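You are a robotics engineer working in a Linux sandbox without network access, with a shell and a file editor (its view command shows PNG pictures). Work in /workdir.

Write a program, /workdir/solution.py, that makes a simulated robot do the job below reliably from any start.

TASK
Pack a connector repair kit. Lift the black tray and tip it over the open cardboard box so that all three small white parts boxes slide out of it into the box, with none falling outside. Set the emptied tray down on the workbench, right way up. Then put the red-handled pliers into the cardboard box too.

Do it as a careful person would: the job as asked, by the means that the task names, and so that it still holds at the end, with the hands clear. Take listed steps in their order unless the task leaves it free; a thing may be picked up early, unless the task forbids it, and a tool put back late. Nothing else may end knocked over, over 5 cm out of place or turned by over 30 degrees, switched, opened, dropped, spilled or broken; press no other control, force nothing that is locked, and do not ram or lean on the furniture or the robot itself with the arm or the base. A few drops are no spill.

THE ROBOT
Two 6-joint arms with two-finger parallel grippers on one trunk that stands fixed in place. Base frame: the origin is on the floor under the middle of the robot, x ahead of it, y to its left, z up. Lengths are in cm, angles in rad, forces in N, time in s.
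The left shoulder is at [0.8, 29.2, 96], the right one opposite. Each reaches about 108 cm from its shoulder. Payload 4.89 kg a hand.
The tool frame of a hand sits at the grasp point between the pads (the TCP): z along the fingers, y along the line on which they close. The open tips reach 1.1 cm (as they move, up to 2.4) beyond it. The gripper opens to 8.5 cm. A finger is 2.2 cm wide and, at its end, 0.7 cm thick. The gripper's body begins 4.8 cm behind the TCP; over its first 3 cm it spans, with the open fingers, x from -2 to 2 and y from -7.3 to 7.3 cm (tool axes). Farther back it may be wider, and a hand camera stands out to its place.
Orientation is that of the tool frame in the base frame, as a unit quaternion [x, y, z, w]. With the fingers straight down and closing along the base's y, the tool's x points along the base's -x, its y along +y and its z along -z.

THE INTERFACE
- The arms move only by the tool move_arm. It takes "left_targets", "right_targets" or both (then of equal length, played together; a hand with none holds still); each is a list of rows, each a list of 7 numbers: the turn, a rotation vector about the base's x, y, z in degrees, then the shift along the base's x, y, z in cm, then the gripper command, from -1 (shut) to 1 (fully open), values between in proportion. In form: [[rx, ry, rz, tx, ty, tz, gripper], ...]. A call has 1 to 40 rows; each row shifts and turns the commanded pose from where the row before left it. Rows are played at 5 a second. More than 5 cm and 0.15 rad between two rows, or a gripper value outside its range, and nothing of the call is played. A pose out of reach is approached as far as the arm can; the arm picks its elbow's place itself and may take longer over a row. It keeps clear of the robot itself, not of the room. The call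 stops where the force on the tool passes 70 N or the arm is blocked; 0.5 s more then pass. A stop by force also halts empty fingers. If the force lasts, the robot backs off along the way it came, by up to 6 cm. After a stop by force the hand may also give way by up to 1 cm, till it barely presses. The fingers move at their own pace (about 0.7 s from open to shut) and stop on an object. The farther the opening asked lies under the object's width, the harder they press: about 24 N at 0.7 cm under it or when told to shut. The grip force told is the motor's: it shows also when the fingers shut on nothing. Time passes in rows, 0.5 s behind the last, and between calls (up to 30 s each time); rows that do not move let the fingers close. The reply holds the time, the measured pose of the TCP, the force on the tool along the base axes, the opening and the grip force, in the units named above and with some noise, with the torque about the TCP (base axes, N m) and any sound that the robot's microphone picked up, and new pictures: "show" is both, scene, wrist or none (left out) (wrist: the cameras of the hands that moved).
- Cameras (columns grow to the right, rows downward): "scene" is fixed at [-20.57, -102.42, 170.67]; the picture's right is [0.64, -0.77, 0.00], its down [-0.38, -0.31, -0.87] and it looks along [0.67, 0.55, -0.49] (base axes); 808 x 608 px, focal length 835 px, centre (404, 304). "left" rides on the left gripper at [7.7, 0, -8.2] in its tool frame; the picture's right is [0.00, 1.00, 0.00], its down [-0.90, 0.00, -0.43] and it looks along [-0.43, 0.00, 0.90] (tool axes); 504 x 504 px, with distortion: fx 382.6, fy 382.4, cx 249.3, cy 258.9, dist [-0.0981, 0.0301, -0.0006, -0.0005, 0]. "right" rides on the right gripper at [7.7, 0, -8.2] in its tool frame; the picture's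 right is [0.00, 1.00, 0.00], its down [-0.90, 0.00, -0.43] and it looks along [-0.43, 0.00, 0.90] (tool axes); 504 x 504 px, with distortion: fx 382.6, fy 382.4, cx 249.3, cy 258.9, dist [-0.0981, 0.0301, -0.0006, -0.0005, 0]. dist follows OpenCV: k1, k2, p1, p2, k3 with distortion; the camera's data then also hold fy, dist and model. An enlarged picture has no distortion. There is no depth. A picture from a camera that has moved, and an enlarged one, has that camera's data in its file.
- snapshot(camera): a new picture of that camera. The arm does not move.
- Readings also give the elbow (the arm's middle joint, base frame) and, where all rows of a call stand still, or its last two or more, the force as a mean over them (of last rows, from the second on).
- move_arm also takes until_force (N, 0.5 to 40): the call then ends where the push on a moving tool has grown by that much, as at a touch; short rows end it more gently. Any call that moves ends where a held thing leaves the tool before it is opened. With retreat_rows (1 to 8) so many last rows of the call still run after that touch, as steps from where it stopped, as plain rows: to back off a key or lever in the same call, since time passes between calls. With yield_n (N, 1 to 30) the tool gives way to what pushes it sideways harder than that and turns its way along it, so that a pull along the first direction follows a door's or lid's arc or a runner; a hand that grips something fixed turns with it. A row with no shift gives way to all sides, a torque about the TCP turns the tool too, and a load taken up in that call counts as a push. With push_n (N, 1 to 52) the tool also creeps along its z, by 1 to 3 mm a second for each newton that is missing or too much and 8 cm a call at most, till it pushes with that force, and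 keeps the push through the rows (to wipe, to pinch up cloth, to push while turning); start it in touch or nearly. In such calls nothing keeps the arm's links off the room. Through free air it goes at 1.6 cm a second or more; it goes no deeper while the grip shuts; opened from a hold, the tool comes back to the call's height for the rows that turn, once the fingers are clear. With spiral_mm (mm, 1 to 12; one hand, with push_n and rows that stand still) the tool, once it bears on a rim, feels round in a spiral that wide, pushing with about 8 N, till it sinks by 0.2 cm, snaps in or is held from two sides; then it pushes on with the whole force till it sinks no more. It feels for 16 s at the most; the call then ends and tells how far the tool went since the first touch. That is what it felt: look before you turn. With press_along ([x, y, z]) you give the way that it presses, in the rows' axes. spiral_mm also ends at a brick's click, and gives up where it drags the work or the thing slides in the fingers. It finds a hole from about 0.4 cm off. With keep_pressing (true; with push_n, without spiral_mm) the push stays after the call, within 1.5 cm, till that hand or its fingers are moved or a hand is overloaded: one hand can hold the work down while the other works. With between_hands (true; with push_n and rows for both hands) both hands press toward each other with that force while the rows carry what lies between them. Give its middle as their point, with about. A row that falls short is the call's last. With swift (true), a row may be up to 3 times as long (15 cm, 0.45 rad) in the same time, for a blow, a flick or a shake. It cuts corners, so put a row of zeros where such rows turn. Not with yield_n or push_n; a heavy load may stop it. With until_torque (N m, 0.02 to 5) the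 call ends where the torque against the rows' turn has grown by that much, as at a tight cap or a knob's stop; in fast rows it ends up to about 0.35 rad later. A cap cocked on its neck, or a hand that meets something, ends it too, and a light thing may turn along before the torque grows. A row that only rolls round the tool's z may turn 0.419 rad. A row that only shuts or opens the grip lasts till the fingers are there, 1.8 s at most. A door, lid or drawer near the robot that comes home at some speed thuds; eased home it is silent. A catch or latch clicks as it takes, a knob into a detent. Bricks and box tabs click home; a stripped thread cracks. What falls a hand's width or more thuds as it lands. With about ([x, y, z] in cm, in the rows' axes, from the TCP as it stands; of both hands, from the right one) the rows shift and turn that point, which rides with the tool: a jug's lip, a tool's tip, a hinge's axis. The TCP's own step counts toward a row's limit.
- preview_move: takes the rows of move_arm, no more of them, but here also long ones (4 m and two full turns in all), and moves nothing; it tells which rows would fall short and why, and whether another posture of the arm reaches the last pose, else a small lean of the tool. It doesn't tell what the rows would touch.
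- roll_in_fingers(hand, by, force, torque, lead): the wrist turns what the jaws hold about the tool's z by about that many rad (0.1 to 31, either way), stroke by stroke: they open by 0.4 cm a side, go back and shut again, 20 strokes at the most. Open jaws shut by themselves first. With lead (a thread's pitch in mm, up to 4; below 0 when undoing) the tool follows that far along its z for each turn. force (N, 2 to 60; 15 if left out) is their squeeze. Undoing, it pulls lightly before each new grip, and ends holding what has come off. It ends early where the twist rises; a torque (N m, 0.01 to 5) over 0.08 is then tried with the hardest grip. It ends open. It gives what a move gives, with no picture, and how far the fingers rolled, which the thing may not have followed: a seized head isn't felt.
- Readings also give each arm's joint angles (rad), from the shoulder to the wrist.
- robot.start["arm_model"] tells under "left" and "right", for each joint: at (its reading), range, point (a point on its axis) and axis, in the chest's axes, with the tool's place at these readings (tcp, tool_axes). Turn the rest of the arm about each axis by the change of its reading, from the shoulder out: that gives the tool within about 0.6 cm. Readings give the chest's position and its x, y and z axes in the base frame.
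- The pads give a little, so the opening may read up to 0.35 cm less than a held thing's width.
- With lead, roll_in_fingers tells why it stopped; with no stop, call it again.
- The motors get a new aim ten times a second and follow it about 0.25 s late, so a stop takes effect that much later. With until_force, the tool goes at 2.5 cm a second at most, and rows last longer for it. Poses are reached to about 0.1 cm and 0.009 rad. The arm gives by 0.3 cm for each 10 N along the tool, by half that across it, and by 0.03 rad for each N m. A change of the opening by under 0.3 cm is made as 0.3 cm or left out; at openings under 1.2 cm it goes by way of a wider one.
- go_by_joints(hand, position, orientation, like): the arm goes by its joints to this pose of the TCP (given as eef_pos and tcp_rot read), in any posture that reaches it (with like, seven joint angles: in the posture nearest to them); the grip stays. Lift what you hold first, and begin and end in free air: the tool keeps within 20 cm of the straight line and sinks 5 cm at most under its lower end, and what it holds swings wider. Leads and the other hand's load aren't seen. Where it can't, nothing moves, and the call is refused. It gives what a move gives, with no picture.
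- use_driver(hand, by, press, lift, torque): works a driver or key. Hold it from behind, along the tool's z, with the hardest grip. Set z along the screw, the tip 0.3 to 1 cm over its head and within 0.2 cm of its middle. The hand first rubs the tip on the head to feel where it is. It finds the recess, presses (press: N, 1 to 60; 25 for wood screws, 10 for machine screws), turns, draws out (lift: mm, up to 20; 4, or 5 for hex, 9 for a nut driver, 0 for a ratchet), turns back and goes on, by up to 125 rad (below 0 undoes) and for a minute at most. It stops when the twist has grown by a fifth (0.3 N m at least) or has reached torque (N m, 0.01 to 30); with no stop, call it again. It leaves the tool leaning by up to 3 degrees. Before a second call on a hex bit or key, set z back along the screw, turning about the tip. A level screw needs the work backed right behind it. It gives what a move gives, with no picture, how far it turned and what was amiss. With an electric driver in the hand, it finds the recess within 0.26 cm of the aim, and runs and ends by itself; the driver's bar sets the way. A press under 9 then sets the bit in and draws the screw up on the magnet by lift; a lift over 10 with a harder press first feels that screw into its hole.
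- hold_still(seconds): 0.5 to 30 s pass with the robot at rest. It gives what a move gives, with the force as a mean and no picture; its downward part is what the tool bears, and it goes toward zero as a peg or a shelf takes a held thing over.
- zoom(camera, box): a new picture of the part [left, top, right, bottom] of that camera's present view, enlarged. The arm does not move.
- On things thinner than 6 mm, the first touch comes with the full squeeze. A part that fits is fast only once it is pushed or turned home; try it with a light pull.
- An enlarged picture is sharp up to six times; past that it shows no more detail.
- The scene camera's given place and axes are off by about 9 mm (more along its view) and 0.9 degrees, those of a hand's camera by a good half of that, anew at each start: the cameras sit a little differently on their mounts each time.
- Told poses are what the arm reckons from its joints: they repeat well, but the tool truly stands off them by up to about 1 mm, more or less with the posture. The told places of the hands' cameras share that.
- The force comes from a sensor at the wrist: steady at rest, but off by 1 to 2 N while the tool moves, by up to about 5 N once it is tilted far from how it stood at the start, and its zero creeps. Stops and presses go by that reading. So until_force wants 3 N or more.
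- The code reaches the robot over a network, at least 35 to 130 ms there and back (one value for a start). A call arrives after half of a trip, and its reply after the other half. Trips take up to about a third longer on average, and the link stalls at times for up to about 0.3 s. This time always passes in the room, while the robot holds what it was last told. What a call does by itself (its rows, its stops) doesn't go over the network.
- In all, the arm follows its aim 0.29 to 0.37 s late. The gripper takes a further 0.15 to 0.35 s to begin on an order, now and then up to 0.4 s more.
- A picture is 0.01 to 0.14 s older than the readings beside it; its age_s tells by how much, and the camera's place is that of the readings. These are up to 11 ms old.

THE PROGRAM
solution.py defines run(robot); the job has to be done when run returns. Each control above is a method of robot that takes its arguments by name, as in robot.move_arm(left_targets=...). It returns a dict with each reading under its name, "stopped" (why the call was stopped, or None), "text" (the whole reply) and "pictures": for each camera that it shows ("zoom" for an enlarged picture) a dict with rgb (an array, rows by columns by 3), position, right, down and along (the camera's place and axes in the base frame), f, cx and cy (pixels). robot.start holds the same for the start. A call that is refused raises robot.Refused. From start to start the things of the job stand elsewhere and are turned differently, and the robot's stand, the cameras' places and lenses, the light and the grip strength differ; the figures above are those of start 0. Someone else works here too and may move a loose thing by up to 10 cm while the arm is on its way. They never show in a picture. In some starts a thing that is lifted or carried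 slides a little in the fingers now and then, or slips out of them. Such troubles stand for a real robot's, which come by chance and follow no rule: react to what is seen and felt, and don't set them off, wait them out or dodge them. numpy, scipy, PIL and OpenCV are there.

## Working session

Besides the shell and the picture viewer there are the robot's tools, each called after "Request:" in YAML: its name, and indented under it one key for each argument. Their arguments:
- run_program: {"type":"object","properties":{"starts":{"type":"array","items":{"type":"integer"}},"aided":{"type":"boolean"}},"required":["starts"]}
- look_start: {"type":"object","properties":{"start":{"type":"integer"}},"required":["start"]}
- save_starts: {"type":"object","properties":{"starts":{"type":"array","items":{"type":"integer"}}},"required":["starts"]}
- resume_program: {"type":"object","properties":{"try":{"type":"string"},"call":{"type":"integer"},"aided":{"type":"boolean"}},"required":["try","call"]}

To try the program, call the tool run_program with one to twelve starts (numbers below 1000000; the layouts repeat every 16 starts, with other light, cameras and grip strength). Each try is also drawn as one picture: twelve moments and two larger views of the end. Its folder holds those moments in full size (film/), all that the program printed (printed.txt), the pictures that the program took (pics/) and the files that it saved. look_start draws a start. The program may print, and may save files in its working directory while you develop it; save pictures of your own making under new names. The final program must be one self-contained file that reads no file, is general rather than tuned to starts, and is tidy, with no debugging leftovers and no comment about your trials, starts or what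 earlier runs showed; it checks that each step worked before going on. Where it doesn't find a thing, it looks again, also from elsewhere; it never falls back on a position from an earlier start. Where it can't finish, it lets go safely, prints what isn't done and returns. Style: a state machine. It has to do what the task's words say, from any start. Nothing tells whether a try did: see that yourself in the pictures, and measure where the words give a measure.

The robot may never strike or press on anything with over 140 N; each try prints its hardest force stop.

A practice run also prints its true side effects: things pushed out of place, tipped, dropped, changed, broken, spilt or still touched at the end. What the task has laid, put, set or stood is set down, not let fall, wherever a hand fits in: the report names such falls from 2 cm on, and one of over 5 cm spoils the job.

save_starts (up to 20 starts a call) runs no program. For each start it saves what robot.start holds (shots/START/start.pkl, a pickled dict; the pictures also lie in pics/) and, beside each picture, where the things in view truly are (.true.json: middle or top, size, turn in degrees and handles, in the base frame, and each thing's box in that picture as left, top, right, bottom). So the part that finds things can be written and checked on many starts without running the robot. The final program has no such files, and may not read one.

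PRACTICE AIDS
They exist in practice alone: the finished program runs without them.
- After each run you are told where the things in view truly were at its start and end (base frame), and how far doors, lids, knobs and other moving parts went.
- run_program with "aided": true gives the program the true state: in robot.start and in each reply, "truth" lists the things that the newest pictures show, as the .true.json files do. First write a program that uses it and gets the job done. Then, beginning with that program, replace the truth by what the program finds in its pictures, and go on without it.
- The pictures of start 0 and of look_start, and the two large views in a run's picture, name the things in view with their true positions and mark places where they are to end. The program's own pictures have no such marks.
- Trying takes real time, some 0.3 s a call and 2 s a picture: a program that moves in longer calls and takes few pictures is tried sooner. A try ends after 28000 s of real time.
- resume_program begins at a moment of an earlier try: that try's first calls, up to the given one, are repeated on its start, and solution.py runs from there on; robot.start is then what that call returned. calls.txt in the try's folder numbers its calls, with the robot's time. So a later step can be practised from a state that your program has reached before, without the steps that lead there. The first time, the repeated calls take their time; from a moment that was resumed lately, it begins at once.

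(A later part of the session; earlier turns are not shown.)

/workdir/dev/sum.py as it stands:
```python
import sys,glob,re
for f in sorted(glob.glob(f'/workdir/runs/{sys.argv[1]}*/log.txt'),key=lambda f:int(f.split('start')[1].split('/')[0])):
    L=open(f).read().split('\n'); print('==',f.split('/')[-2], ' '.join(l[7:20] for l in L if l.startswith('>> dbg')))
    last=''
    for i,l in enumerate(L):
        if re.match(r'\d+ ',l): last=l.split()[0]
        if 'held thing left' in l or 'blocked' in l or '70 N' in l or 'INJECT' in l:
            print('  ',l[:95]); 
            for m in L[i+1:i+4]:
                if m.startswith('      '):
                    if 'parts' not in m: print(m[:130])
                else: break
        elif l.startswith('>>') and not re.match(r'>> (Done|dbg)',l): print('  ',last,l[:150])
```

Request:
run_program:
  starts: [36,37,38,39,40,41,42,43,44,45,46,47]
  aided: true

```text
start 36: the program ran to its end; ended at 135 s after 74 calls; force stops 0; side effects: none; picture: runs/016_start36/film.png
truly, at the start (base frame, cm): black tray middle [72.0, 30.0, 76.5], turned -90.0 degrees; open cardboard box middle [73.7, -5.2, 83.0], turned -90.0 degrees; parts box middle [72.0, 36.5, 77.1], turned 0.0 degrees; parts box middle [72.0, 30.0, 77.1], turned 0.0 degrees; parts box middle [72.0, 23.5, 77.1], turned 0.0 degrees; workbench top [72.5, -27.0, 75.0], turned -90.0 degrees; pliers middle [77.2, -33.8, 75.8], turned -60.0 degrees
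truly, at the end (base frame, cm): black tray middle [71.9, 31.3, 76.5], turned -89.0 degrees; open cardboard box middle [73.6, -5.2, 83.0], turned -90.0 degrees; parts box middle [73.4, 2.8, 77.3], turned -172.0 degrees; parts box middle [71.3, -3.7, 77.3], turned 176.0 degrees; parts box middle [71.4, -9.8, 77.3], turned 178.0 degrees; workbench top [72.5, -27.0, 75.0], turned -90.0 degrees; pliers middle [71.9, -3.7, 79.9], turned -106.0 degrees
truly, parts that move: water spray bottle trigger turns from 0 (shut) to 20 (open) degrees: -0 at the start, -0 to -0 on the way, -0 at the end; ferrule polisher power switch turns from 0 (shut) to 48 (open) degrees: -0 at the start, -0 to -0 on the way, -0 at the end; ferrule polisher start button slides from 0 (shut) to 3 (open) mm: -0 at the start, -0 to -0 on the way, -0 at the end; ferrule polisher time dial turns from 0 (shut) to 160 (open) degrees: 0 at the start, 0 to 0 on the way, 0 at the end; temperature controller heat dial turns from 0 (shut) to 240 (open) degrees: 80 at the start, 80 to 80 on the way, 80 at the end; temperature controller heater switch turns from 0 (shut) to 48 (open) degrees: -0 at the start, -0 to -0 on the way, -0 at the end; temperature controller power switch turns from 0 (shut) to 48 (open) degrees: -0 at the start, -0 to -0 on the way, -0 at the end; polisher platen turns from 0 (shut) to 360 (open) degrees: -0 at the start, -0 to -0 on the way, -0 at the end

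start 37: the program ran to its end; ended at 125 s after 75 calls; force stops 0; side effects: none; picture: runs/016_start37/film.png
truly, at the start (base frame, cm): black tray middle [77.0, 25.0, 76.5], turned -90.0 degrees; open cardboard box middle [78.7, -10.2, 83.0], turned -90.0 degrees; parts box middle [77.0, 31.5, 77.1], turned 0.0 degrees; parts box middle [77.0, 25.0, 77.1], turned 0.0 degrees; parts box middle [77.0, 18.5, 77.1], turned 0.0 degrees; workbench top [77.5, -32.0, 75.0], turned -90.0 degrees; pliers middle [85.8, -32.9, 75.8], turned 171.0 degrees
truly, at the end (base frame, cm): black tray middle [76.8, 25.0, 76.5], turned -90.0 degrees; open cardboard box middle [78.8, -10.2, 83.0], turned -90.0 degrees; parts box middle [77.1, -3.4, 77.3], turned -176.0 degrees; parts box middle [75.7, -9.8, 77.3], turned -179.0 degrees; parts box middle [77.8, -16.5, 77.3], turned -180.0 degrees; workbench top [77.5, -32.0, 75.0], turned -90.0 degrees; pliers middle [78.1, -10.4, 79.9], turned 90.0 degrees
truly, parts that move: water spray bottle trigger turns from 0 (shut) to 20 (open) degrees: -0 at the start, -0 to -0 on the way, -0 at the end; ferrule polisher power switch turns from 0 (shut) to 48 (open) degrees: -0 at the start, -0 to -0 on the way, -0 at the end; ferrule polisher start button slides from 0 (shut) to 3 (open) mm: -0 at the start, -0 to -0 on the way, -0 at the end; ferrule polisher time dial turns from 0 (shut) to 160 (open) degrees: 0 at the start, 0 to 0 on the way, 0 at the end; temperature controller heat dial turns from 0 (shut) to 240 (open) degrees: 80 at the start, 80 to 80 on the way, 80 at the end; temperature controller heater switch turns from 0 (shut) to 48 (open) degrees: -0 at the start, -0 to -0 on the way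, -0 at the end; temperature controller power switch turns from 0 (shut) to 48 (open) degrees: -0 at the start, -0 to -0 on the way, -0 at the end; polisher platen turns from 0 (shut) to 360 (open) degrees: -0 at the start, -0 to -0 on the way, -0 at the end

start 38: the program ran to its end; ended at 186 s after 109 calls; force stops 0; side effects: none; picture: runs/016_start38/film.png
truly, at the start (base frame, cm): black tray middle [72.0, 35.0, 76.5], turned -90.0 degrees; open cardboard box middle [73.7, -0.2, 83.0], turned -90.0 degrees; parts box middle [72.0, 41.5, 77.1], turned 0.0 degrees; parts box middle [72.0, 35.0, 77.1], turned 0.0 degrees; parts box middle [72.0, 28.5, 77.1], turned 0.0 degrees; workbench top [72.5, -22.0, 75.0], turned -90.0 degrees; pliers middle [72.6, -38.7, 75.8], turned -74.0 degrees
truly, at the end (base frame, cm): black tray middle [71.6, 35.1, 76.5], turned -90.0 degrees; open cardboard box middle [73.8, 0.0, 83.0], turned -90.0 degrees; parts box middle [71.8, 5.4, 77.3], turned -170.0 degrees; parts box middle [73.3, -1.2, 77.3], turned -176.0 degrees; parts box middle [71.2, -8.6, 77.3], turned -174.0 degrees; workbench top [72.5, -22.0, 75.0], turned -90.0 degrees; pliers middle [71.5, -1.3, 79.9], turned -90.0 degrees
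truly, parts that move: water spray bottle trigger turns from 0 (shut) to 20 (open) degrees: -0 at the start, -0 to -0 on the way, -0 at the end; ferrule polisher power switch turns from 0 (shut) to 48 (open) degrees: -0 at the start, -0 to -0 on the way, -0 at the end; ferrule polisher start button slides from 0 (shut) to 3 (open) mm: -0 at the start, -0 to -0 on the way, -0 at the end; temperature controller heat dial turns from 0 (shut) to 240 (open) degrees: 80 at the start, 80 to 80 on the way, 80 at the end; temperature controller heater switch turns from 0 (shut) to 48 (open) degrees: -0 at the start, -0 to -0 on the way, -0 at the end; temperature controller power switch turns from 0 (shut) to 48 (open) degrees: -0 at the start, -0 to -0 on the way, -0 at the end; ferrule polisher time dial turns from 0 (shut) to 160 (open) degrees: 0 at the start, 0 to 0 on the way, 0 at the end; polisher platen turns from 0 (shut) to 360 (open) degrees: -0 at the start, -0 to -0 on the way, -0 at the end

start 39: the program ran to its end; ended at 207 s after 117 calls; force stops 0; side effects: none; picture: runs/016_start39/film.png
truly, at the start (base frame, cm): black tray middle [72.0, 30.0, 76.5], turned -90.0 degrees; open cardboard box middle [73.7, -5.2, 83.0], turned -90.0 degrees; parts box middle [72.0, 36.5, 77.1], turned 0.0 degrees; parts box middle [72.0, 30.0, 77.1], turned 0.0 degrees; parts box middle [72.0, 23.5, 77.1], turned 0.0 degrees; workbench top [72.5, -27.0, 75.0], turned -90.0 degrees; pliers middle [77.4, -34.2, 75.8], turned -177.0 degrees
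truly, at the end (base frame, cm): black tray middle [71.9, 29.8, 76.5], turned -90.0 degrees; open cardboard box middle [73.7, -5.3, 83.0], turned -90.0 degrees; parts box middle [71.6, -1.0, 77.3], turned -155.0 degrees; parts box middle [70.9, -7.5, 77.3], turned -156.0 degrees; parts box middle [72.0, -15.1, 77.3], turned 176.0 degrees; workbench top [72.5, -27.0, 75.0], turned -90.0 degrees; pliers middle [70.9, -4.7, 79.9], turned -105.0 degrees
truly, parts that move: water spray bottle trigger turns from 0 (shut) to 20 (open) degrees: -0 at the start, -0 to -0 on the way, -0 at the end; ferrule polisher power switch turns from 0 (shut) to 48 (open) degrees: -0 at the start, -0 to -0 on the way, -0 at the end; ferrule polisher start button slides from 0 (shut) to 3 (open) mm: -0 at the start, -0 to -0 on the way, -0 at the end; ferrule polisher time dial turns from 0 (shut) to 160 (open) degrees: 0 at the start, 0 to 0 on the way, 0 at the end; temperature controller heat dial turns from 0 (shut) to 240 (open) degrees: 80 at the start, 80 to 80 on the way, 80 at the end; temperature controller heater switch turns from 0 (shut) to 48 (open) degrees: -0 at the start, -0 to -0 on the way, -0 at the end; temperature controller power switch turns from 0 (shut) to 48 (open) degrees: -0 at the start, -0 to -0 on the way, -0 at the end; polisher platen turns from 0 (shut) to 360 (open) degrees: -0 at the start, -0 to -0 on the way, -0 at the end

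start 40: the program ran to its end; ended at 136 s after 75 calls; force stops 0; side effects: none; picture: runs/016_start40/film.png
truly, at the start (base frame, cm): black tray middle [77.0, 30.0, 76.5], turned -90.0 degrees; open cardboard box middle [78.7, -5.2, 83.0], turned -90.0 degrees; parts box middle [77.0, 36.5, 77.1], turned 0.0 degrees; parts box middle [77.0, 30.0, 77.1], turned 0.0 degrees; parts box middle [77.0, 23.5, 77.1], turned 0.0 degrees; workbench top [77.5, -27.0, 75.0], turned -90.0 degrees; pliers middle [80.6, -49.1, 75.8], turned 159.0 degrees
truly, at the end (base frame, cm): black tray middle [77.6, 31.1, 76.5], turned -90.0 degrees; open cardboard box middle [78.2, -4.9, 83.0], turned -89.0 degrees; parts box middle [80.3, 1.4, 77.3], turned -173.0 degrees; parts box middle [80.2, -4.5, 77.3], turned -179.0 degrees; parts box middle [77.7, -10.0, 77.3], turned -179.0 degrees; workbench top [77.5, -27.0, 75.0], turned -90.0 degrees; pliers middle [80.7, -4.2, 79.9], turned 76.0 degrees
truly, parts that move: water spray bottle trigger turns from 0 (shut) to 20 (open) degrees: -0 at the start, -0 to -0 on the way, -0 at the end; ferrule polisher power switch turns from 0 (shut) to 48 (open) degrees: -0 at the start, -0 to -0 on the way, -0 at the end; temperature controller heat dial turns from 0 (shut) to 240 (open) degrees: 80 at the start, 80 to 80 on the way, 80 at the end; ferrule polisher start button slides from 0 (shut) to 3 (open) mm: -0 at the start, -0 to -0 on the way, -0 at the end; ferrule polisher time dial turns from 0 (shut) to 160 (open) degrees: 0 at the start, 0 to 0 on the way, 0 at the end; polisher platen turns from 0 (shut) to 360 (open) degrees: -0 at the start, -0 to -0 on the way, -0 at the end; temperature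 controller heater switch turns from 0 (shut) to 48 (open) degrees: -0 at the start, -0 to -0 on the way, -0 at the end; temperature controller power switch turns from 0 (shut) to 48 (open) degrees: -0 at the start, -0 to -0 on the way, -0 at the end

start 41: the program ran to its end; ended at 129 s after 75 calls; force stops 0; side effects: none; picture: runs/016_start41/film.png
truly, at the start (base frame, cm): black tray middle [77.0, 30.0, 76.5], turned -90.0 degrees; open cardboard box middle [78.7, -5.2, 83.0], turned -90.0 degrees; parts box middle [77.0, 36.5, 77.1], turned 0.0 degrees; parts box middle [77.0, 30.0, 77.1], turned 0.0 degrees; parts box middle [77.0, 23.5, 77.1], turned 0.0 degrees; workbench top [77.5, -27.0, 75.0], turned -90.0 degrees; pliers middle [79.7, -45.6, 75.8], turned -111.0 degrees
truly, at the end (base frame, cm): black tray middle [76.9, 29.9, 76.5], turned -90.0 degrees; open cardboard box middle [78.6, -5.1, 83.0], turned -90.0 degrees; parts box middle [76.3, 0.8, 77.3], turned -177.0 degrees; parts box middle [77.4, -6.5, 77.3], turned 172.0 degrees; parts box middle [77.9, -13.9, 77.3], turned 175.0 degrees; workbench top [77.5, -27.0, 75.0], turned -90.0 degrees; pliers middle [75.6, -5.3, 79.9], turned -90.0 degrees
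truly, parts that move: water spray bottle trigger turns from 0 (shut) to 20 (open) degrees: -0 at the start, -0 to -0 on the way, -0 at the end; ferrule polisher power switch turns from 0 (shut) to 48 (open) degrees: -0 at the start, -0 to -0 on the way, -0 at the end; ferrule polisher start button slides from 0 (shut) to 3 (open) mm: -0 at the start, -0 to -0 on the way, -0 at the end; ferrule polisher time dial turns from 0 (shut) to 160 (open) degrees: 0 at the start, 0 to 0 on the way, 0 at the end; temperature controller heat dial turns from 0 (shut) to 240 (open) degrees: 80 at the start, 80 to 80 on the way, 80 at the end; temperature controller heater switch turns from 0 (shut) to 48 (open) degrees: -0 at the start, -0 to -0 on the way, -0 at the end; temperature controller power switch turns from 0 (shut) to 48 (open) degrees: -0 at the start, -0 to -0 on the way, -0 at the end; polisher platen turns from 0 (shut) to 360 (open) degrees: -0 at the start, -0 to -0 on the way, -0 at the end

start 42: the program ran to its end; ended at 418 s after 255 calls; force stops 0; side effects: pliers was let fall 2 cm into its place; picture: runs/016_start42/film.png
truly, at the start (base frame, cm): black tray middle [72.0, 30.0, 76.5], turned -90.0 degrees; open cardboard box middle [73.7, -5.2, 83.0], turned -90.0 degrees; parts box middle [72.0, 36.5, 77.1], turned 0.0 degrees; parts box middle [72.0, 30.0, 77.1], turned 0.0 degrees; parts box middle [72.0, 23.5, 77.1], turned 0.0 degrees; workbench top [72.5, -27.0, 75.0], turned -90.0 degrees; pliers middle [72.7, -30.9, 75.8], turned -4.0 degrees
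truly, at the end (base frame, cm): black tray middle [72.1, 30.9, 76.5], turned -90.0 degrees; open cardboard box middle [72.8, -4.2, 83.0], turned -92.0 degrees; parts box middle [72.5, 3.5, 77.3], turned 177.0 degrees; parts box middle [73.0, -3.3, 77.3], turned 180.0 degrees; parts box middle [70.9, -10.1, 77.3], turned 177.0 degrees; workbench top [72.5, -27.0, 75.0], turned -90.0 degrees; pliers middle [75.0, -19.6, 75.8], turned -2.0 degrees
truly, parts that move: water spray bottle trigger turns from 0 (shut) to 20 (open) degrees: -0 at the start, -0 to -0 on the way, -0 at the end; ferrule polisher power switch turns from 0 (shut) to 48 (open) degrees: -0 at the start, -0 to -0 on the way, -0 at the end; ferrule polisher start button slides from 0 (shut) to 3 (open) mm: -0 at the start, -0 to -0 on the way, -0 at the end; ferrule polisher time dial turns from 0 (shut) to 160 (open) degrees: 0 at the start, 0 to 0 on the way, 0 at the end; temperature controller heat dial turns from 0 (shut) to 240 (open) degrees: 80 at the start, 80 to 80 on the way, 80 at the end; temperature controller heater switch turns from 0 (shut) to 48 (open) degrees: -0 at the start, -0 to -0 on the way, -0 at the end; temperature controller power switch turns from 0 (shut) to 48 (open) degrees: -0 at the start, -0 to -0 on the way, -0 at the end; polisher platen turns from 0 (shut) to 360 (open) degrees: -0 at the start, -0 to -0 on the way, -0 at the end

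start 43: the program ran to its end; ended at 144 s after 80 calls; force stops 0; side effects: none; picture: runs/016_start43/film.png
truly, at the start (base frame, cm): black tray middle [82.0, 25.0, 76.5], turned -90.0 degrees; open cardboard box middle [83.7, -10.2, 83.0], turned -90.0 degrees; parts box middle [82.0, 31.5, 77.1], turned 0.0 degrees; parts box middle [82.0, 25.0, 77.1], turned 0.0 degrees; parts box middle [82.0, 18.5, 77.1], turned 0.0 degrees; workbench top [82.5, -32.0, 75.0], turned -90.0 degrees; pliers middle [75.5, -33.4, 75.8], turned -28.0 degrees
truly, at the end (base frame, cm): black tray middle [82.2, 26.1, 76.5], turned -90.0 degrees; open cardboard box middle [82.2, -10.8, 83.0], turned -92.0 degrees; parts box middle [78.8, -2.4, 77.3], turned 180.0 degrees; parts box middle [86.0, -11.4, 79.3], turned 171.0 degrees; parts box middle [79.8, -16.6, 77.3], turned 173.0 degrees; workbench top [82.5, -32.0, 75.0], turned -90.0 degrees; pliers middle [79.3, -10.7, 79.7], turned -76.0 degrees
truly, parts that move: ferrule polisher power switch turns from 0 (shut) to 48 (open) degrees: -0 at the start, -0 to -0 on the way, -0 at the end; ferrule polisher start button slides from 0 (shut) to 3 (open) mm: -0 at the start, -0 to -0 on the way, -0 at the end; temperature controller heat dial turns from 0 (shut) to 240 (open) degrees: 80 at the start, 80 to 80 on the way, 80 at the end; temperature controller heater switch turns from 0 (shut) to 48 (open) degrees: -0 at the start, -0 to -0 on the way, -0 at the end; temperature controller power switch turns from 0 (shut) to 48 (open) degrees: -0 at the start, -0 to -0 on the way, -0 at the end; ferrule polisher time dial turns from 0 (shut) to 160 (open) degrees: 0 at the start, 0 to 0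 on the way, 0 at the end; polisher platen turns from 0 (shut) to 360 (open) degrees: -0 at the start, -0 to -0 on the way, -0 at the end; water spray bottle trigger turns from 0 (shut) to 20 (open) degrees: -0 at the start, -0 to -0 on the way, -0 at the end

start 44: the program ran to its end; ended at 158 s after 92 calls; force stops 0; side effects: none; picture: runs/016_start44/film.png
truly, at the start (base frame, cm): black tray middle [82.0, 25.0, 76.5], turned -90.0 degrees; open cardboard box middle [83.7, -10.2, 83.0], turned -90.0 degrees; parts box middle [82.0, 31.5, 77.1], turned 0.0 degrees; parts box middle [82.0, 25.0, 77.1], turned 0.0 degrees; parts box middle [82.0, 18.5, 77.1], turned 0.0 degrees; workbench top [82.5, -32.0, 75.0], turned -90.0 degrees; pliers middle [83.8, -61.8, 75.8], turned 171.0 degrees
truly, at the end (base frame, cm): black tray middle [82.5, 25.1, 76.5], turned -90.0 degrees; open cardboard box middle [83.5, -10.2, 83.0], turned -91.0 degrees; parts box middle [82.5, -7.2, 77.3], turned 170.0 degrees; parts box middle [80.7, -13.6, 77.3], turned -176.0 degrees; parts box middle [79.6, -19.6, 77.3], turned -170.0 degrees; workbench top [82.5, -32.0, 75.0], turned -90.0 degrees; pliers middle [81.2, -12.5, 79.9], turned 74.0 degrees
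truly, parts that move: ferrule polisher power switch turns from 0 (shut) to 48 (open) degrees: -0 at the start, -0 to -0 on the way, -0 at the end; temperature controller heat dial turns from 0 (shut) to 240 (open) degrees: 80 at the start, 80 to 80 on the way, 80 at the end; ferrule polisher start button slides from 0 (shut) to 3 (open) mm: -0 at the start, -0 to -0 on the way, -0 at the end; temperature controller heater switch turns from 0 (shut) to 48 (open) degrees: -0 at the start, -0 to -0 on the way, -0 at the end; temperature controller power switch turns from 0 (shut) to 48 (open) degrees: -0 at the start, -0 to -0 on the way, -0 at the end; ferrule polisher time dial turns from 0 (shut) to 160 (open) degrees: 0 at the start, 0 to 0 on the way, 0 at the end; polisher platen turns from 0 (shut) to 360 (open) degrees: -0 at the start, -0 to -0 on the way, -0 at the end; water spray bottle trigger turns from 0 (shut) to 20 (open) degrees: -0 at the start, -0 to -0 on the way, -0 at the end

start 45: the program ran to its end; ended at 261 s after 150 calls; force stops 0; side effects: packing box was pushed out of place; picture: runs/016_start45/film.png
truly, at the start (base frame, cm): black tray middle [72.0, 35.0, 76.5], turned -90.0 degrees; open cardboard box middle [73.7, -0.2, 83.0], turned -90.0 degrees; parts box middle [72.0, 41.5, 77.1], turned 0.0 degrees; parts box middle [72.0, 35.0, 77.1], turned 0.0 degrees; parts box middle [72.0, 28.5, 77.1], turned 0.0 degrees; workbench top [72.5, -22.0, 75.0], turned -90.0 degrees; pliers middle [80.9, -46.5, 75.8], turned 98.0 degrees
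truly, at the end (base frame, cm): black tray middle [72.7, 43.4, 76.5], turned -82.0 degrees; open cardboard box middle [76.8, 18.4, 83.3], turned -82.0 degrees; parts box middle [74.7, 28.7, 77.6], turned -172.0 degrees; parts box middle [75.2, 23.2, 77.6], turned -172.0 degrees; parts box middle [74.5, 17.6, 77.6], turned -172.0 degrees; workbench top [72.5, -22.0, 75.0], turned -90.0 degrees; pliers middle [75.8, -22.5, 75.8], turned 88.0 degrees
truly, parts that move: water spray bottle trigger turns from 0 (shut) to 20 (open) degrees: -0 at the start, -0 to -0 on the way, -0 at the end; ferrule polisher power switch turns from 0 (shut) to 48 (open) degrees: -0 at the start, -0 to -0 on the way, -0 at the end; temperature controller heat dial turns from 0 (shut) to 240 (open) degrees: 80 at the start, 80 to 80 on the way, 80 at the end; ferrule polisher start button slides from 0 (shut) to 3 (open) mm: -0 at the start, -0 to -0 on the way, -0 at the end; ferrule polisher time dial turns from 0 (shut) to 160 (open) degrees: 0 at the start, 0 to 0 on the way, 0 at the end; polisher platen turns from 0 (shut) to 360 (open) degrees: -0 at the start, -0 to -0 on the way, -0 at the end; temperature controller heater switch turns from 0 (shut) to 48 (open) degrees: -0 at the start, -0 to -0 on the way, -0 at the end; temperature controller power switch turns from 0 (shut) to 48 (open) degrees: -0 at the start, -0 to -0 on the way, -0 at the end

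start 46: the program ran to its end; ended at 143 s after 84 calls; force stops 0; side effects: none; picture: runs/016_start46/film.png
truly, at the start (base frame, cm): black tray middle [72.0, 30.0, 76.5], turned -90.0 degrees; open cardboard box middle [73.7, -5.2, 83.0], turned -90.0 degrees; parts box middle [72.0, 36.5, 77.1], turned 0.0 degrees; parts box middle [72.0, 30.0, 77.1], turned 0.0 degrees; parts box middle [72.0, 23.5, 77.1], turned 0.0 degrees; workbench top [72.5, -27.0, 75.0], turned -90.0 degrees; pliers middle [67.7, -55.4, 75.8], turned -58.0 degrees
truly, at the end (base frame, cm): black tray middle [72.7, 31.1, 76.5], turned -90.0 degrees; open cardboard box middle [73.8, -5.2, 83.0], turned -90.0 degrees; parts box middle [71.7, 3.3, 77.3], turned 173.0 degrees; parts box middle [70.3, -3.0, 77.3], turned 180.0 degrees; parts box middle [72.2, -9.5, 77.3], turned -180.0 degrees; workbench top [72.5, -27.0, 75.0], turned -90.0 degrees; pliers middle [71.0, -4.5, 79.9], turned -85.0 degrees
truly, parts that move: water spray bottle trigger turns from 0 (shut) to 20 (open) degrees: -0 at the start, -0 to -0 on the way, -0 at the end; ferrule polisher power switch turns from 0 (shut) to 48 (open) degrees: -0 at the start, -0 to -0 on the way, -0 at the end; temperature controller heat dial turns from 0 (shut) to 240 (open) degrees: 80 at the start, 80 to 80 on the way, 80 at the end; ferrule polisher start button slides from 0 (shut) to 3 (open) mm: -0 at the start, -0 to -0 on the way, -0 at the end; ferrule polisher time dial turns from 0 (shut) to 160 (open) degrees: 0 at the start, 0 to 0 on the way, 0 at the end; polisher platen turns from 0 (shut) to 360 (open) degrees: -0 at the start, -0 to -0 on the way, -0 at the end; temperature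 controller heater switch turns from 0 (shut) to 48 (open) degrees: -0 at the start, -0 to -0 on the way, -0 at the end; temperature controller power switch turns from 0 (shut) to 48 (open) degrees: -0 at the start, -0 to -0 on the way, -0 at the end

start 47: the program ran to its end; ended at 133 s after 74 calls; force stops 0; side effects: none; picture: runs/016_start47/film.png
truly, at the start (base frame, cm): black tray middle [72.0, 30.0, 76.5], turned -90.0 degrees; open cardboard box middle [73.7, -5.2, 83.0], turned -90.0 degrees; parts box middle [72.0, 36.5, 77.1], turned 0.0 degrees; parts box middle [72.0, 30.0, 77.1], turned 0.0 degrees; parts box middle [72.0, 23.5, 77.1], turned 0.0 degrees; workbench top [72.5, -27.0, 75.0], turned -90.0 degrees; pliers middle [70.3, -31.0, 75.8], turned 117.0 degrees
truly, at the end (base frame, cm): black tray middle [72.4, 30.7, 76.5], turned -90.0 degrees; open cardboard box middle [73.8, -5.3, 83.0], turned -90.0 degrees; parts box middle [70.6, 1.0, 77.3], turned 179.0 degrees; parts box middle [70.0, -6.4, 77.3], turned 172.0 degrees; parts box middle [70.4, -12.3, 77.3], turned 177.0 degrees; workbench top [72.5, -27.0, 75.0], turned -90.0 degrees; pliers middle [71.9, -6.1, 79.9], turned 88.0 degrees
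truly, parts that move: water spray bottle trigger turns from 0 (shut) to 20 (open) degrees: -0 at the start, -0 to -0 on the way, -0 at the end; ferrule polisher power switch turns from 0 (shut) to 48 (open) degrees: -0 at the start, -0 to -0 on the way, -0 at the end; ferrule polisher start button slides from 0 (shut) to 3 (open) mm: -0 at the start, -0 to -0 on the way, -0 at the end; ferrule polisher time dial turns from 0 (shut) to 160 (open) degrees: 0 at the start, 0 to 0 on the way, 0 at the end; temperature controller heat dial turns from 0 (shut) to 240 (open) degrees: 80 at the start, 80 to 80 on the way, 80 at the end; temperature controller heater switch turns from 0 (shut) to 48 (open) degrees: -0 at the start, -0 to -0 on the way, -0 at the end; temperature controller power switch turns from 0 (shut) to 48 (open) degrees: -0 at the start, -0 to -0 on the way, -0 at the end; ultrasonic bath lid turns from 0 (shut) to 97 (open) degrees: -0 at the start, -0 to -0 on the way, -0 at the end
```

```bash
cd /workdir; python3 dev/sum.py 016 | cut -c1-150 | awk '{k=$0; sub(/^ *[0-9]+ >>/,"",k); if(k!=p) print; p=k}'
```

```text
== 016_start36 in box 3.1606 touch 3.60999
== 016_start37 in box 3.2166 touch 3.62999
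== 016_start38 in box 3.1787 touch 3.56999
   24 move<take<pick_up<grip_tray t=33.2 l [78.81, 35.18, 81.02] F[0.6, -0.6, -0.6] T[0.08, 0.07, 
      black tray ([71.7, 35.0, 76.5], -90.0, 0)
   26 >> grip_tray: the tray slipped out of the fingers
   42 move<carry_tray t=61.6 l [76.19, 36.96, 91.85] F[0.2, -0.1, -0.2] T[0.0, 0.05, -0.01] w0.0 S
      black tray ([72.3, 35.6, 76.5], -92.0, 0)
   44 >> carry_tray: the tray slipped out of the fingers
== 016_start39 in box 3.2015 touch 3.59000
   30 move<carry<set_tray_down t=55.7 l [79.38, 29.75, 82.92] F[0.3, 0.4, 0.5] T[-0.06, 0.05, 0.01
      black tray ([72.0, 29.6, 76.5], -91.0, 0)
   32 >> set_tray_down: the tray slipped out of the fingers
   39 >> grip_tray: a close look did not show the tray in the same place
   55 move<carry<set_tray_down t=100.9 l [79.34, 29.65, 82.94] F[-0.1, 0.2, 0.1] T[-0.03, -0.01, 0
      black tray ([72.1, 29.3, 76.5], -92.0, 0)
   57 >> set_tray_down: the tray slipped out of the fingers
== 016_start40 in box 3.2424 touch 3.61000
== 016_start41 in box 3.2590 touch 3.60999
== 016_start42 in box 3.3242
   61 move<lay_pliers t=106.3 r [73.3, -26.53, 101.47] F[0.2, -0.4, 0.4] T[0.05, 0.02, -0.01] w2.5
      open cardboard box ([72.8, -4.6, 83.0], -91.0, 0)
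      pliers ([74.3, -21.8, 76.4], -2.0, 168)
   63 >> lay_pliers: the pliers slipped out of the fingers
   82 move<lay_pliers t=137.7 r [71.61, -24.67, 81.75] F[-2.6, 0.5, -1.6] T[0.04, -0.35, -0.17] w0
      open cardboard box ([72.8, -4.5, 83.0], -91.0, 0)
      pliers ([74.4, -20.9, 75.8], -2.0, 179)
   84 >> lay_pliers: the pliers slipped out of the fingers
   103 move<lay_pliers t=169.0 r [72.63, -24.22, 89.04] F[-1.7, 0.4, -1.6] T[0.04, -0.2, -0.08] w0
      pliers ([74.6, -21.3, 75.8], -4.0, 179)
   105 >> lay_pliers: the pliers slipped out of the fingers
   122 move<take<pick_up<grip_pliers t=197.8 r [72.79, -24.58, 81.07] F[-1.5, 0.5, -1.7] T[0.03, -
      open cardboard box ([72.8, -4.4, 83.0], -91.0, 0)
      pliers ([75.0, -20.2, 75.8], -3.0, 179)
   124 >> grip_pliers: the pliers slipped out of the fingers
   142 >> grip_pliers: the fingers missed the pliers
   201 >> grip_pliers: there is no room to take the pliers
   227 >> inspect_pliers: found no sign of the pliers
   255 >> Not done: laying the pliers into the cardboard box
== 016_start43 in box 2.8469 touch 6.43999 touch 3.53999
   65 >> lay_pliers: the pliers would not lie flat there
== 016_start44 in box 3.3121 touch 3.59999
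   24 move<take<pick_up<grip_tray t=33.6 l [89.32, 25.02, 81.01] F[0.5, 0.1, -0.4] T[-0.01, 0.08, 
   26 >> grip_tray: the tray slipped out of the fingers
== 016_start45 in box 3.1
   60 move<take<pick_up<grip_pliers t=102.3 r [80.29, -46.22, 80.41] F[-0.2, -0.6, -0.5] T[0.07, -
      pliers ([80.9, -46.0, 75.8], 100.0, 1)
   63 >> grip_pliers: the pliers slipped out of the fingers
   70 >> grip_pliers: a close look did not show the pliers in the same place
   86 move<lay_pliers t=145.0 r [73.69, -45.44, 88.43] F[-0.1, 0.5, -0.2] T[-0.08, -0.03, -0.02] w
      pliers ([75.0, -46.0, 75.8], 118.0, 1)
   88 >> lay_pliers: the pliers slipped out of the fingers
   104 move<lay_pliers t=174.8 r [72.98, -16.72, 101.64] F[-0.4, -0.4, -0.1] T[0.04, -0.06, -0.03]
      open cardboard box ([73.6, 0.1, 83.0], -90.0, 0)
      pliers ([76.1, -21.9, 75.8], 95.0, 1)
   106 >> lay_pliers: the pliers slipped out of the fingers
   122 move<lay_pliers t=202.6 r [75.07, -22.42, 89.54] F[-0.2, 0.1, -0.1] T[-0.03, -0.01, -0.03] 
      pliers ([76.1, -22.2, 75.8], 88.0, 1)
   124 >> lay_pliers: the pliers slipped out of the fingers
   143 >> lay_pliers: there is no room for the pliers in the box
   150 >> Not done: laying the pliers into the cardboard box
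== 016_start46 in box 3.3030 touch 3.56999
   52 >> grip_pliers: a close look did not show the pliers in the same place
== 016_start47 in box 3.1651 touch 3.58000
```

```bash
cd /workdir; f=runs/016_start45/log.txt; awk '/^100 /,0' $f | grep -v -E '^[0-9]+ look|parts' | sed -E 's/move<travel<aim<look_from</AIM</; s/ T\[[^]]*\]//g' | cut -c1-140 | grep -v 'AIM' | head -48; echo; f=runs/016_start42/log.txt; awk '/^58 /,/^85 /' $f | grep -v -E '^[0-9]+ look|parts' | sed -E 's/move<travel<aim<look_from</AIM</; s/ T\[[^]]*\]//g' | cut -c1-140 | grep -v AIM
```

```text
100 load<take<pick_up<grip_pliers t=165.3 l [65.71, 25.87, 126.84] F[1.4, -0.29, 1.31] w8.53 t=165.3 r [74.28, -45.86, 77.29] F[-0.6, -0.14,
101 open_to<take<pick_up<grip_pliers t=167.7 r [74.28, -45.89, 77.32] F[-0.58, -0.02, 0.0] w4.91 
      pliers ([75.2, -46.0, 75.8], 118.0, 1)
102 move<take<pick_up<grip_pliers t=169.2 r [74.26, -45.87, 80.31] F[-0.3, -0.2, -2.8] w4.91 
      pliers ([75.1, -46.0, 78.8], 118.0, 1)
103 load<take<pick_up<grip_pliers t=170.3 l [65.71, 25.87, 126.84] F[1.34, -0.32, 1.34] w8.53 t=170.3 r [74.24, -45.87, 80.29] F[-0.07, 0.11
104 move<lay_pliers t=174.8 r [72.98, -16.72, 101.64] F[-0.4, -0.4, -0.1] w0.0 STOP stopped in row 19 (right hand): the held thing left the 
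      open cardboard box ([73.6, 0.1, 83.0], -90.0, 0)
      pliers ([76.1, -21.9, 75.8], 95.0, 1)
105 check_hold<move<lay_pliers t=175.9 l [65.7, 25.9, 126.85] F[1.3, -0.43, 1.27] w8.53 t=175.9 r [72.96, -16.73, 101.62] F[-0.45, -0.38, -0
106 open_to<check_hold<move<lay_pliers t=177.6 r [72.96, -16.74, 101.62] F[-0.42, -0.38, -0.46] w2.0 
>> lay_pliers: the pliers slipped out of the fingers
112 move<travel<pick_up<grip_pliers t=189.5 r [74.97, -22.28, 81.65] F[-0.5, -0.3, 0.2] w8.53 
115 move<take<pick_up<grip_pliers t=191.3 r [75.2, -22.8, 80.67] F[-0.3, 0.1, -0.5] w6.59 
116 feel<take<pick_up<grip_pliers t=194.0 r [75.11, -22.37, 76.87] F[-0.2, -0.7, 0.9] w6.59 STOP stopped in row 10 (right hand): the force o
117 move<take<pick_up<grip_pliers t=195.2 r [75.06, -22.44, 77.43] F[-0.8, 0.0, -0.1] w6.59 
118 load<take<pick_up<grip_pliers t=196.3 l [65.71, 25.9, 126.83] F[0.84, -0.16, 1.42] w8.53 t=196.3 r [75.06, -22.43, 77.42] F[-0.65, 0.0, 
119 open_to<take<pick_up<grip_pliers t=198.5 r [75.12, -22.41, 77.49] F[-0.8, -0.48, 1.54] w5.08 
      pliers ([75.7, -21.9, 75.8], 97.0, 1)
120 move<take<pick_up<grip_pliers t=200.0 r [75.09, -22.43, 80.43] F[-0.4, 0.0, -2.8] w4.96 
      pliers ([75.8, -22.3, 78.7], 95.0, 1)
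121 load<take<pick_up<grip_pliers t=201.1 l [65.72, 25.9, 126.83] F[0.81, -0.16, 1.43] w8.53 t=201.1 r [75.09, -22.43, 80.43] F[-0.35, -0.26
122 move<lay_pliers t=202.6 r [75.07, -22.42, 89.54] F[-0.2, 0.1, -0.1] w0.52 STOP stopped in row 4 (right hand): the held thing left the to
      pliers ([76.1, -22.2, 75.8], 88.0, 1)
123 check_hold<move<lay_pliers t=203.7 l [65.71, 25.9, 126.83] F[0.78, -0.21, 1.3] w8.53 t=203.7 r [75.07, -22.42, 89.54] F[-0.11, 0.27, -0.
124 open_to<check_hold<move<lay_pliers t=205.2 r [75.07, -22.42, 89.54] F[-0.13, 0.26, -0.71] w2.0 
>> lay_pliers: the pliers slipped out of the fingers
130 move<travel<pick_up<grip_pliers t=217.8 r [75.33, -21.95, 81.79] F[-0.1, 0.1, -0.2] w8.53 
133 move<take<pick_up<grip_pliers t=219.7 r [75.11, -22.51, 80.77] F[0.2, 0.2, -0.4] w6.59 
134 feel<take<pick_up<grip_pliers t=222.4 r [75.09, -22.51, 76.74] F[-0.5, 0.6, 0.6] w6.64 STOP stopped in row 11 (right hand): the force on
135 move<take<pick_up<grip_pliers t=223.6 r [75.08, -22.53, 77.28] F[-0.2, -0.1, -0.2] w6.59 
136 load<take<pick_up<grip_pliers t=224.7 l [65.73, 25.9, 126.83] F[1.56, -0.49, 1.4] w8.53 t=224.7 r [75.08, -22.52, 77.3] F[-0.5, 0.05, -0
137 open_to<take<pick_up<grip_pliers t=227.1 r [75.16, -22.53, 77.36] F[-0.26, 0.19, 0.28] w5.08 
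      pliers ([75.8, -22.2, 75.8], 89.0, 1)
138 move<take<pick_up<grip_pliers t=228.6 r [75.14, -22.52, 80.33] F[-0.5, 0.1, -2.6] w5.08 
      pliers ([75.8, -22.2, 78.7], 89.0, 1)
139 load<take<pick_up<grip_pliers t=229.7 l [65.73, 25.9, 126.83] F[1.56, -0.52, 1.43] w8.53 t=229.7 r [75.13, -22.52, 80.32] F[-0.67, -0.09
140 move<lay_pliers t=234.0 r [72.23, 0.51, 101.6] F[-0.2, -1.1, -2.3] w5.08 
      black tray ([72.7, 40.7, 76.5], -91.0, 0)
      open cardboard box ([72.8, 19.5, 88.6], -91.0, 28)
      pliers ([72.9, 0.3, 99.2], 75.0, 36)
      open cardboard box ([72.8, 19.5, 88.5], -91.0, 28)
142 move<lay_pliers t=238.8 r [73.63, 10.04, 102.36] F[-4.1, -13.1, 11.0] w5.04 
      black tray ([72.8, 43.4, 76.5], -82.0, 0)
      open cardboard box ([76.4, 23.9, 89.4], -82.0, 35)
      pliers ([73.6, 9.3, 100.2], -1.0, 25)
>> lay_pliers: there is no room for the pliers in the box
144 move<travel<aim<withdraw t=243.9 l [62.83, 31.52, 124.88] F[0.2, -0.3, 0.8] w8.53 

58 open_to<take<pick_up<grip_pliers t=100.8 r [73.36, -29.84, 77.3] F[0.09, -0.03, -0.1] w4.93 
      pliers ([72.7, -30.5, 75.8], -3.0, 1)
59 move<take<pick_up<grip_pliers t=102.4 r [73.36, -29.84, 80.3] F[-0.4, 0.1, -2.7] w4.93 
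      pliers ([72.8, -30.5, 78.8], -3.0, 1)
60 load<take<pick_up<grip_pliers t=103.5 l [65.03, 21.33, 126.8] F[-0.79, 0.53, -0.16] w8.53 t=103.5 r [73.35, -29.84, 80.28] F[-0.15, 0.17,
      pliers ([72.7, -30.5, 78.8], -3.0, 1)
61 move<lay_pliers t=106.3 r [73.3, -26.53, 101.47] F[0.2, -0.4, 0.4] w2.55 STOP stopped in row 11 (right hand): the held thing left the too
      open cardboard box ([72.8, -4.6, 83.0], -91.0, 0)
      pliers ([74.3, -21.8, 76.4], -2.0, 168)
62 check_hold<move<lay_pliers t=107.5 l [65.02, 21.34, 126.8] F[-0.88, 0.97, 0.38] w8.53 t=107.5 r [73.31, -26.54, 101.47] F[0.25, -0.45, 0.
      pliers ([74.2, -21.2, 75.8], -5.0, 179)
63 open_to<check_hold<move<lay_pliers t=109.1 r [73.31, -26.54, 101.46] F[0.25, -0.48, 0.25] w2.0 
>> lay_pliers: the pliers slipped out of the fingers
69 move<travel<pick_up<grip_pliers t=120.0 r [71.31, -26.81, 82.35] F[-1.4, 0.2, -1.0] w8.47 
72 move<take<pick_up<grip_pliers t=122.5 r [71.29, -26.38, 81.47] F[-2.1, 0.1, -1.1] w2.75 
73 feel<take<pick_up<grip_pliers t=125.2 r [71.64, -24.71, 77.97] F[-2.2, 0.6, 0.0] w2.75 STOP stopped in row 10 (right hand): the force on 
74 move<take<pick_up<grip_pliers t=126.4 r [71.7, -24.79, 78.19] F[-1.9, 0.5, -1.5] w2.75 
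75 open_to<take<pick_up<grip_pliers t=127.9 r [71.7, -24.79, 78.19] F[-2.05, 0.37, -1.56] w1.88 
76 feel<take<pick_up<grip_pliers t=129.2 r [71.63, -24.55, 77.83] F[-1.7, -0.5, 0.2] w1.88 STOP stopped in row 3 (right hand): the force on 
77 move<take<pick_up<grip_pliers t=130.4 r [71.65, -24.69, 78.05] F[-2.0, 0.4, -1.4] w1.88 
      pliers ([74.2, -21.2, 75.8], -6.0, 179)
78 load<take<pick_up<grip_pliers t=131.6 l [65.02, 21.34, 126.8] F[-0.79, 1.0, -0.05] w8.53 t=131.6 r [71.65, -24.68, 78.04] F[-2.03, 0.42, 
79 open_to<take<pick_up<grip_pliers t=133.4 r [71.67, -24.7, 78.04] F[-2.3, 0.38, -1.43] w1.19 
      pliers ([74.3, -21.0, 75.8], -7.0, 179)
80 move<take<pick_up<grip_pliers t=135.0 r [71.61, -24.67, 81.03] F[-1.9, 0.3, -3.5] w1.19 
      pliers ([74.2, -21.0, 78.7], -7.0, 177)
81 load<take<pick_up<grip_pliers t=136.1 l [65.03, 21.34, 126.79] F[-0.82, 1.0, -0.04] w8.53 t=136.1 r [71.61, -24.67, 81.04] F[-2.16, 0.45,
82 move<lay_pliers t=137.7 r [71.61, -24.67, 81.75] F[-2.6, 0.5, -1.6] w0.0 STOP stopped in row 1 (right hand): the held thing left the tool
      open cardboard box ([72.8, -4.5, 83.0], -91.0, 0)
      pliers ([74.4, -20.9, 75.8], -2.0, 179)
83 check_hold<move<lay_pliers t=138.9 l [65.02, 21.34, 126.8] F[-0.83, 1.0, -0.05] w8.53 t=138.9 r [71.62, -24.68, 81.72] F[-2.37, 0.47, -1.
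84 open_to<check_hold<move<lay_pliers t=140.7 r [71.62, -24.68, 81.72] F[-2.36, 0.53, -1.62] w2.0 
>> lay_pliers: the pliers slipped out of the fingers
```

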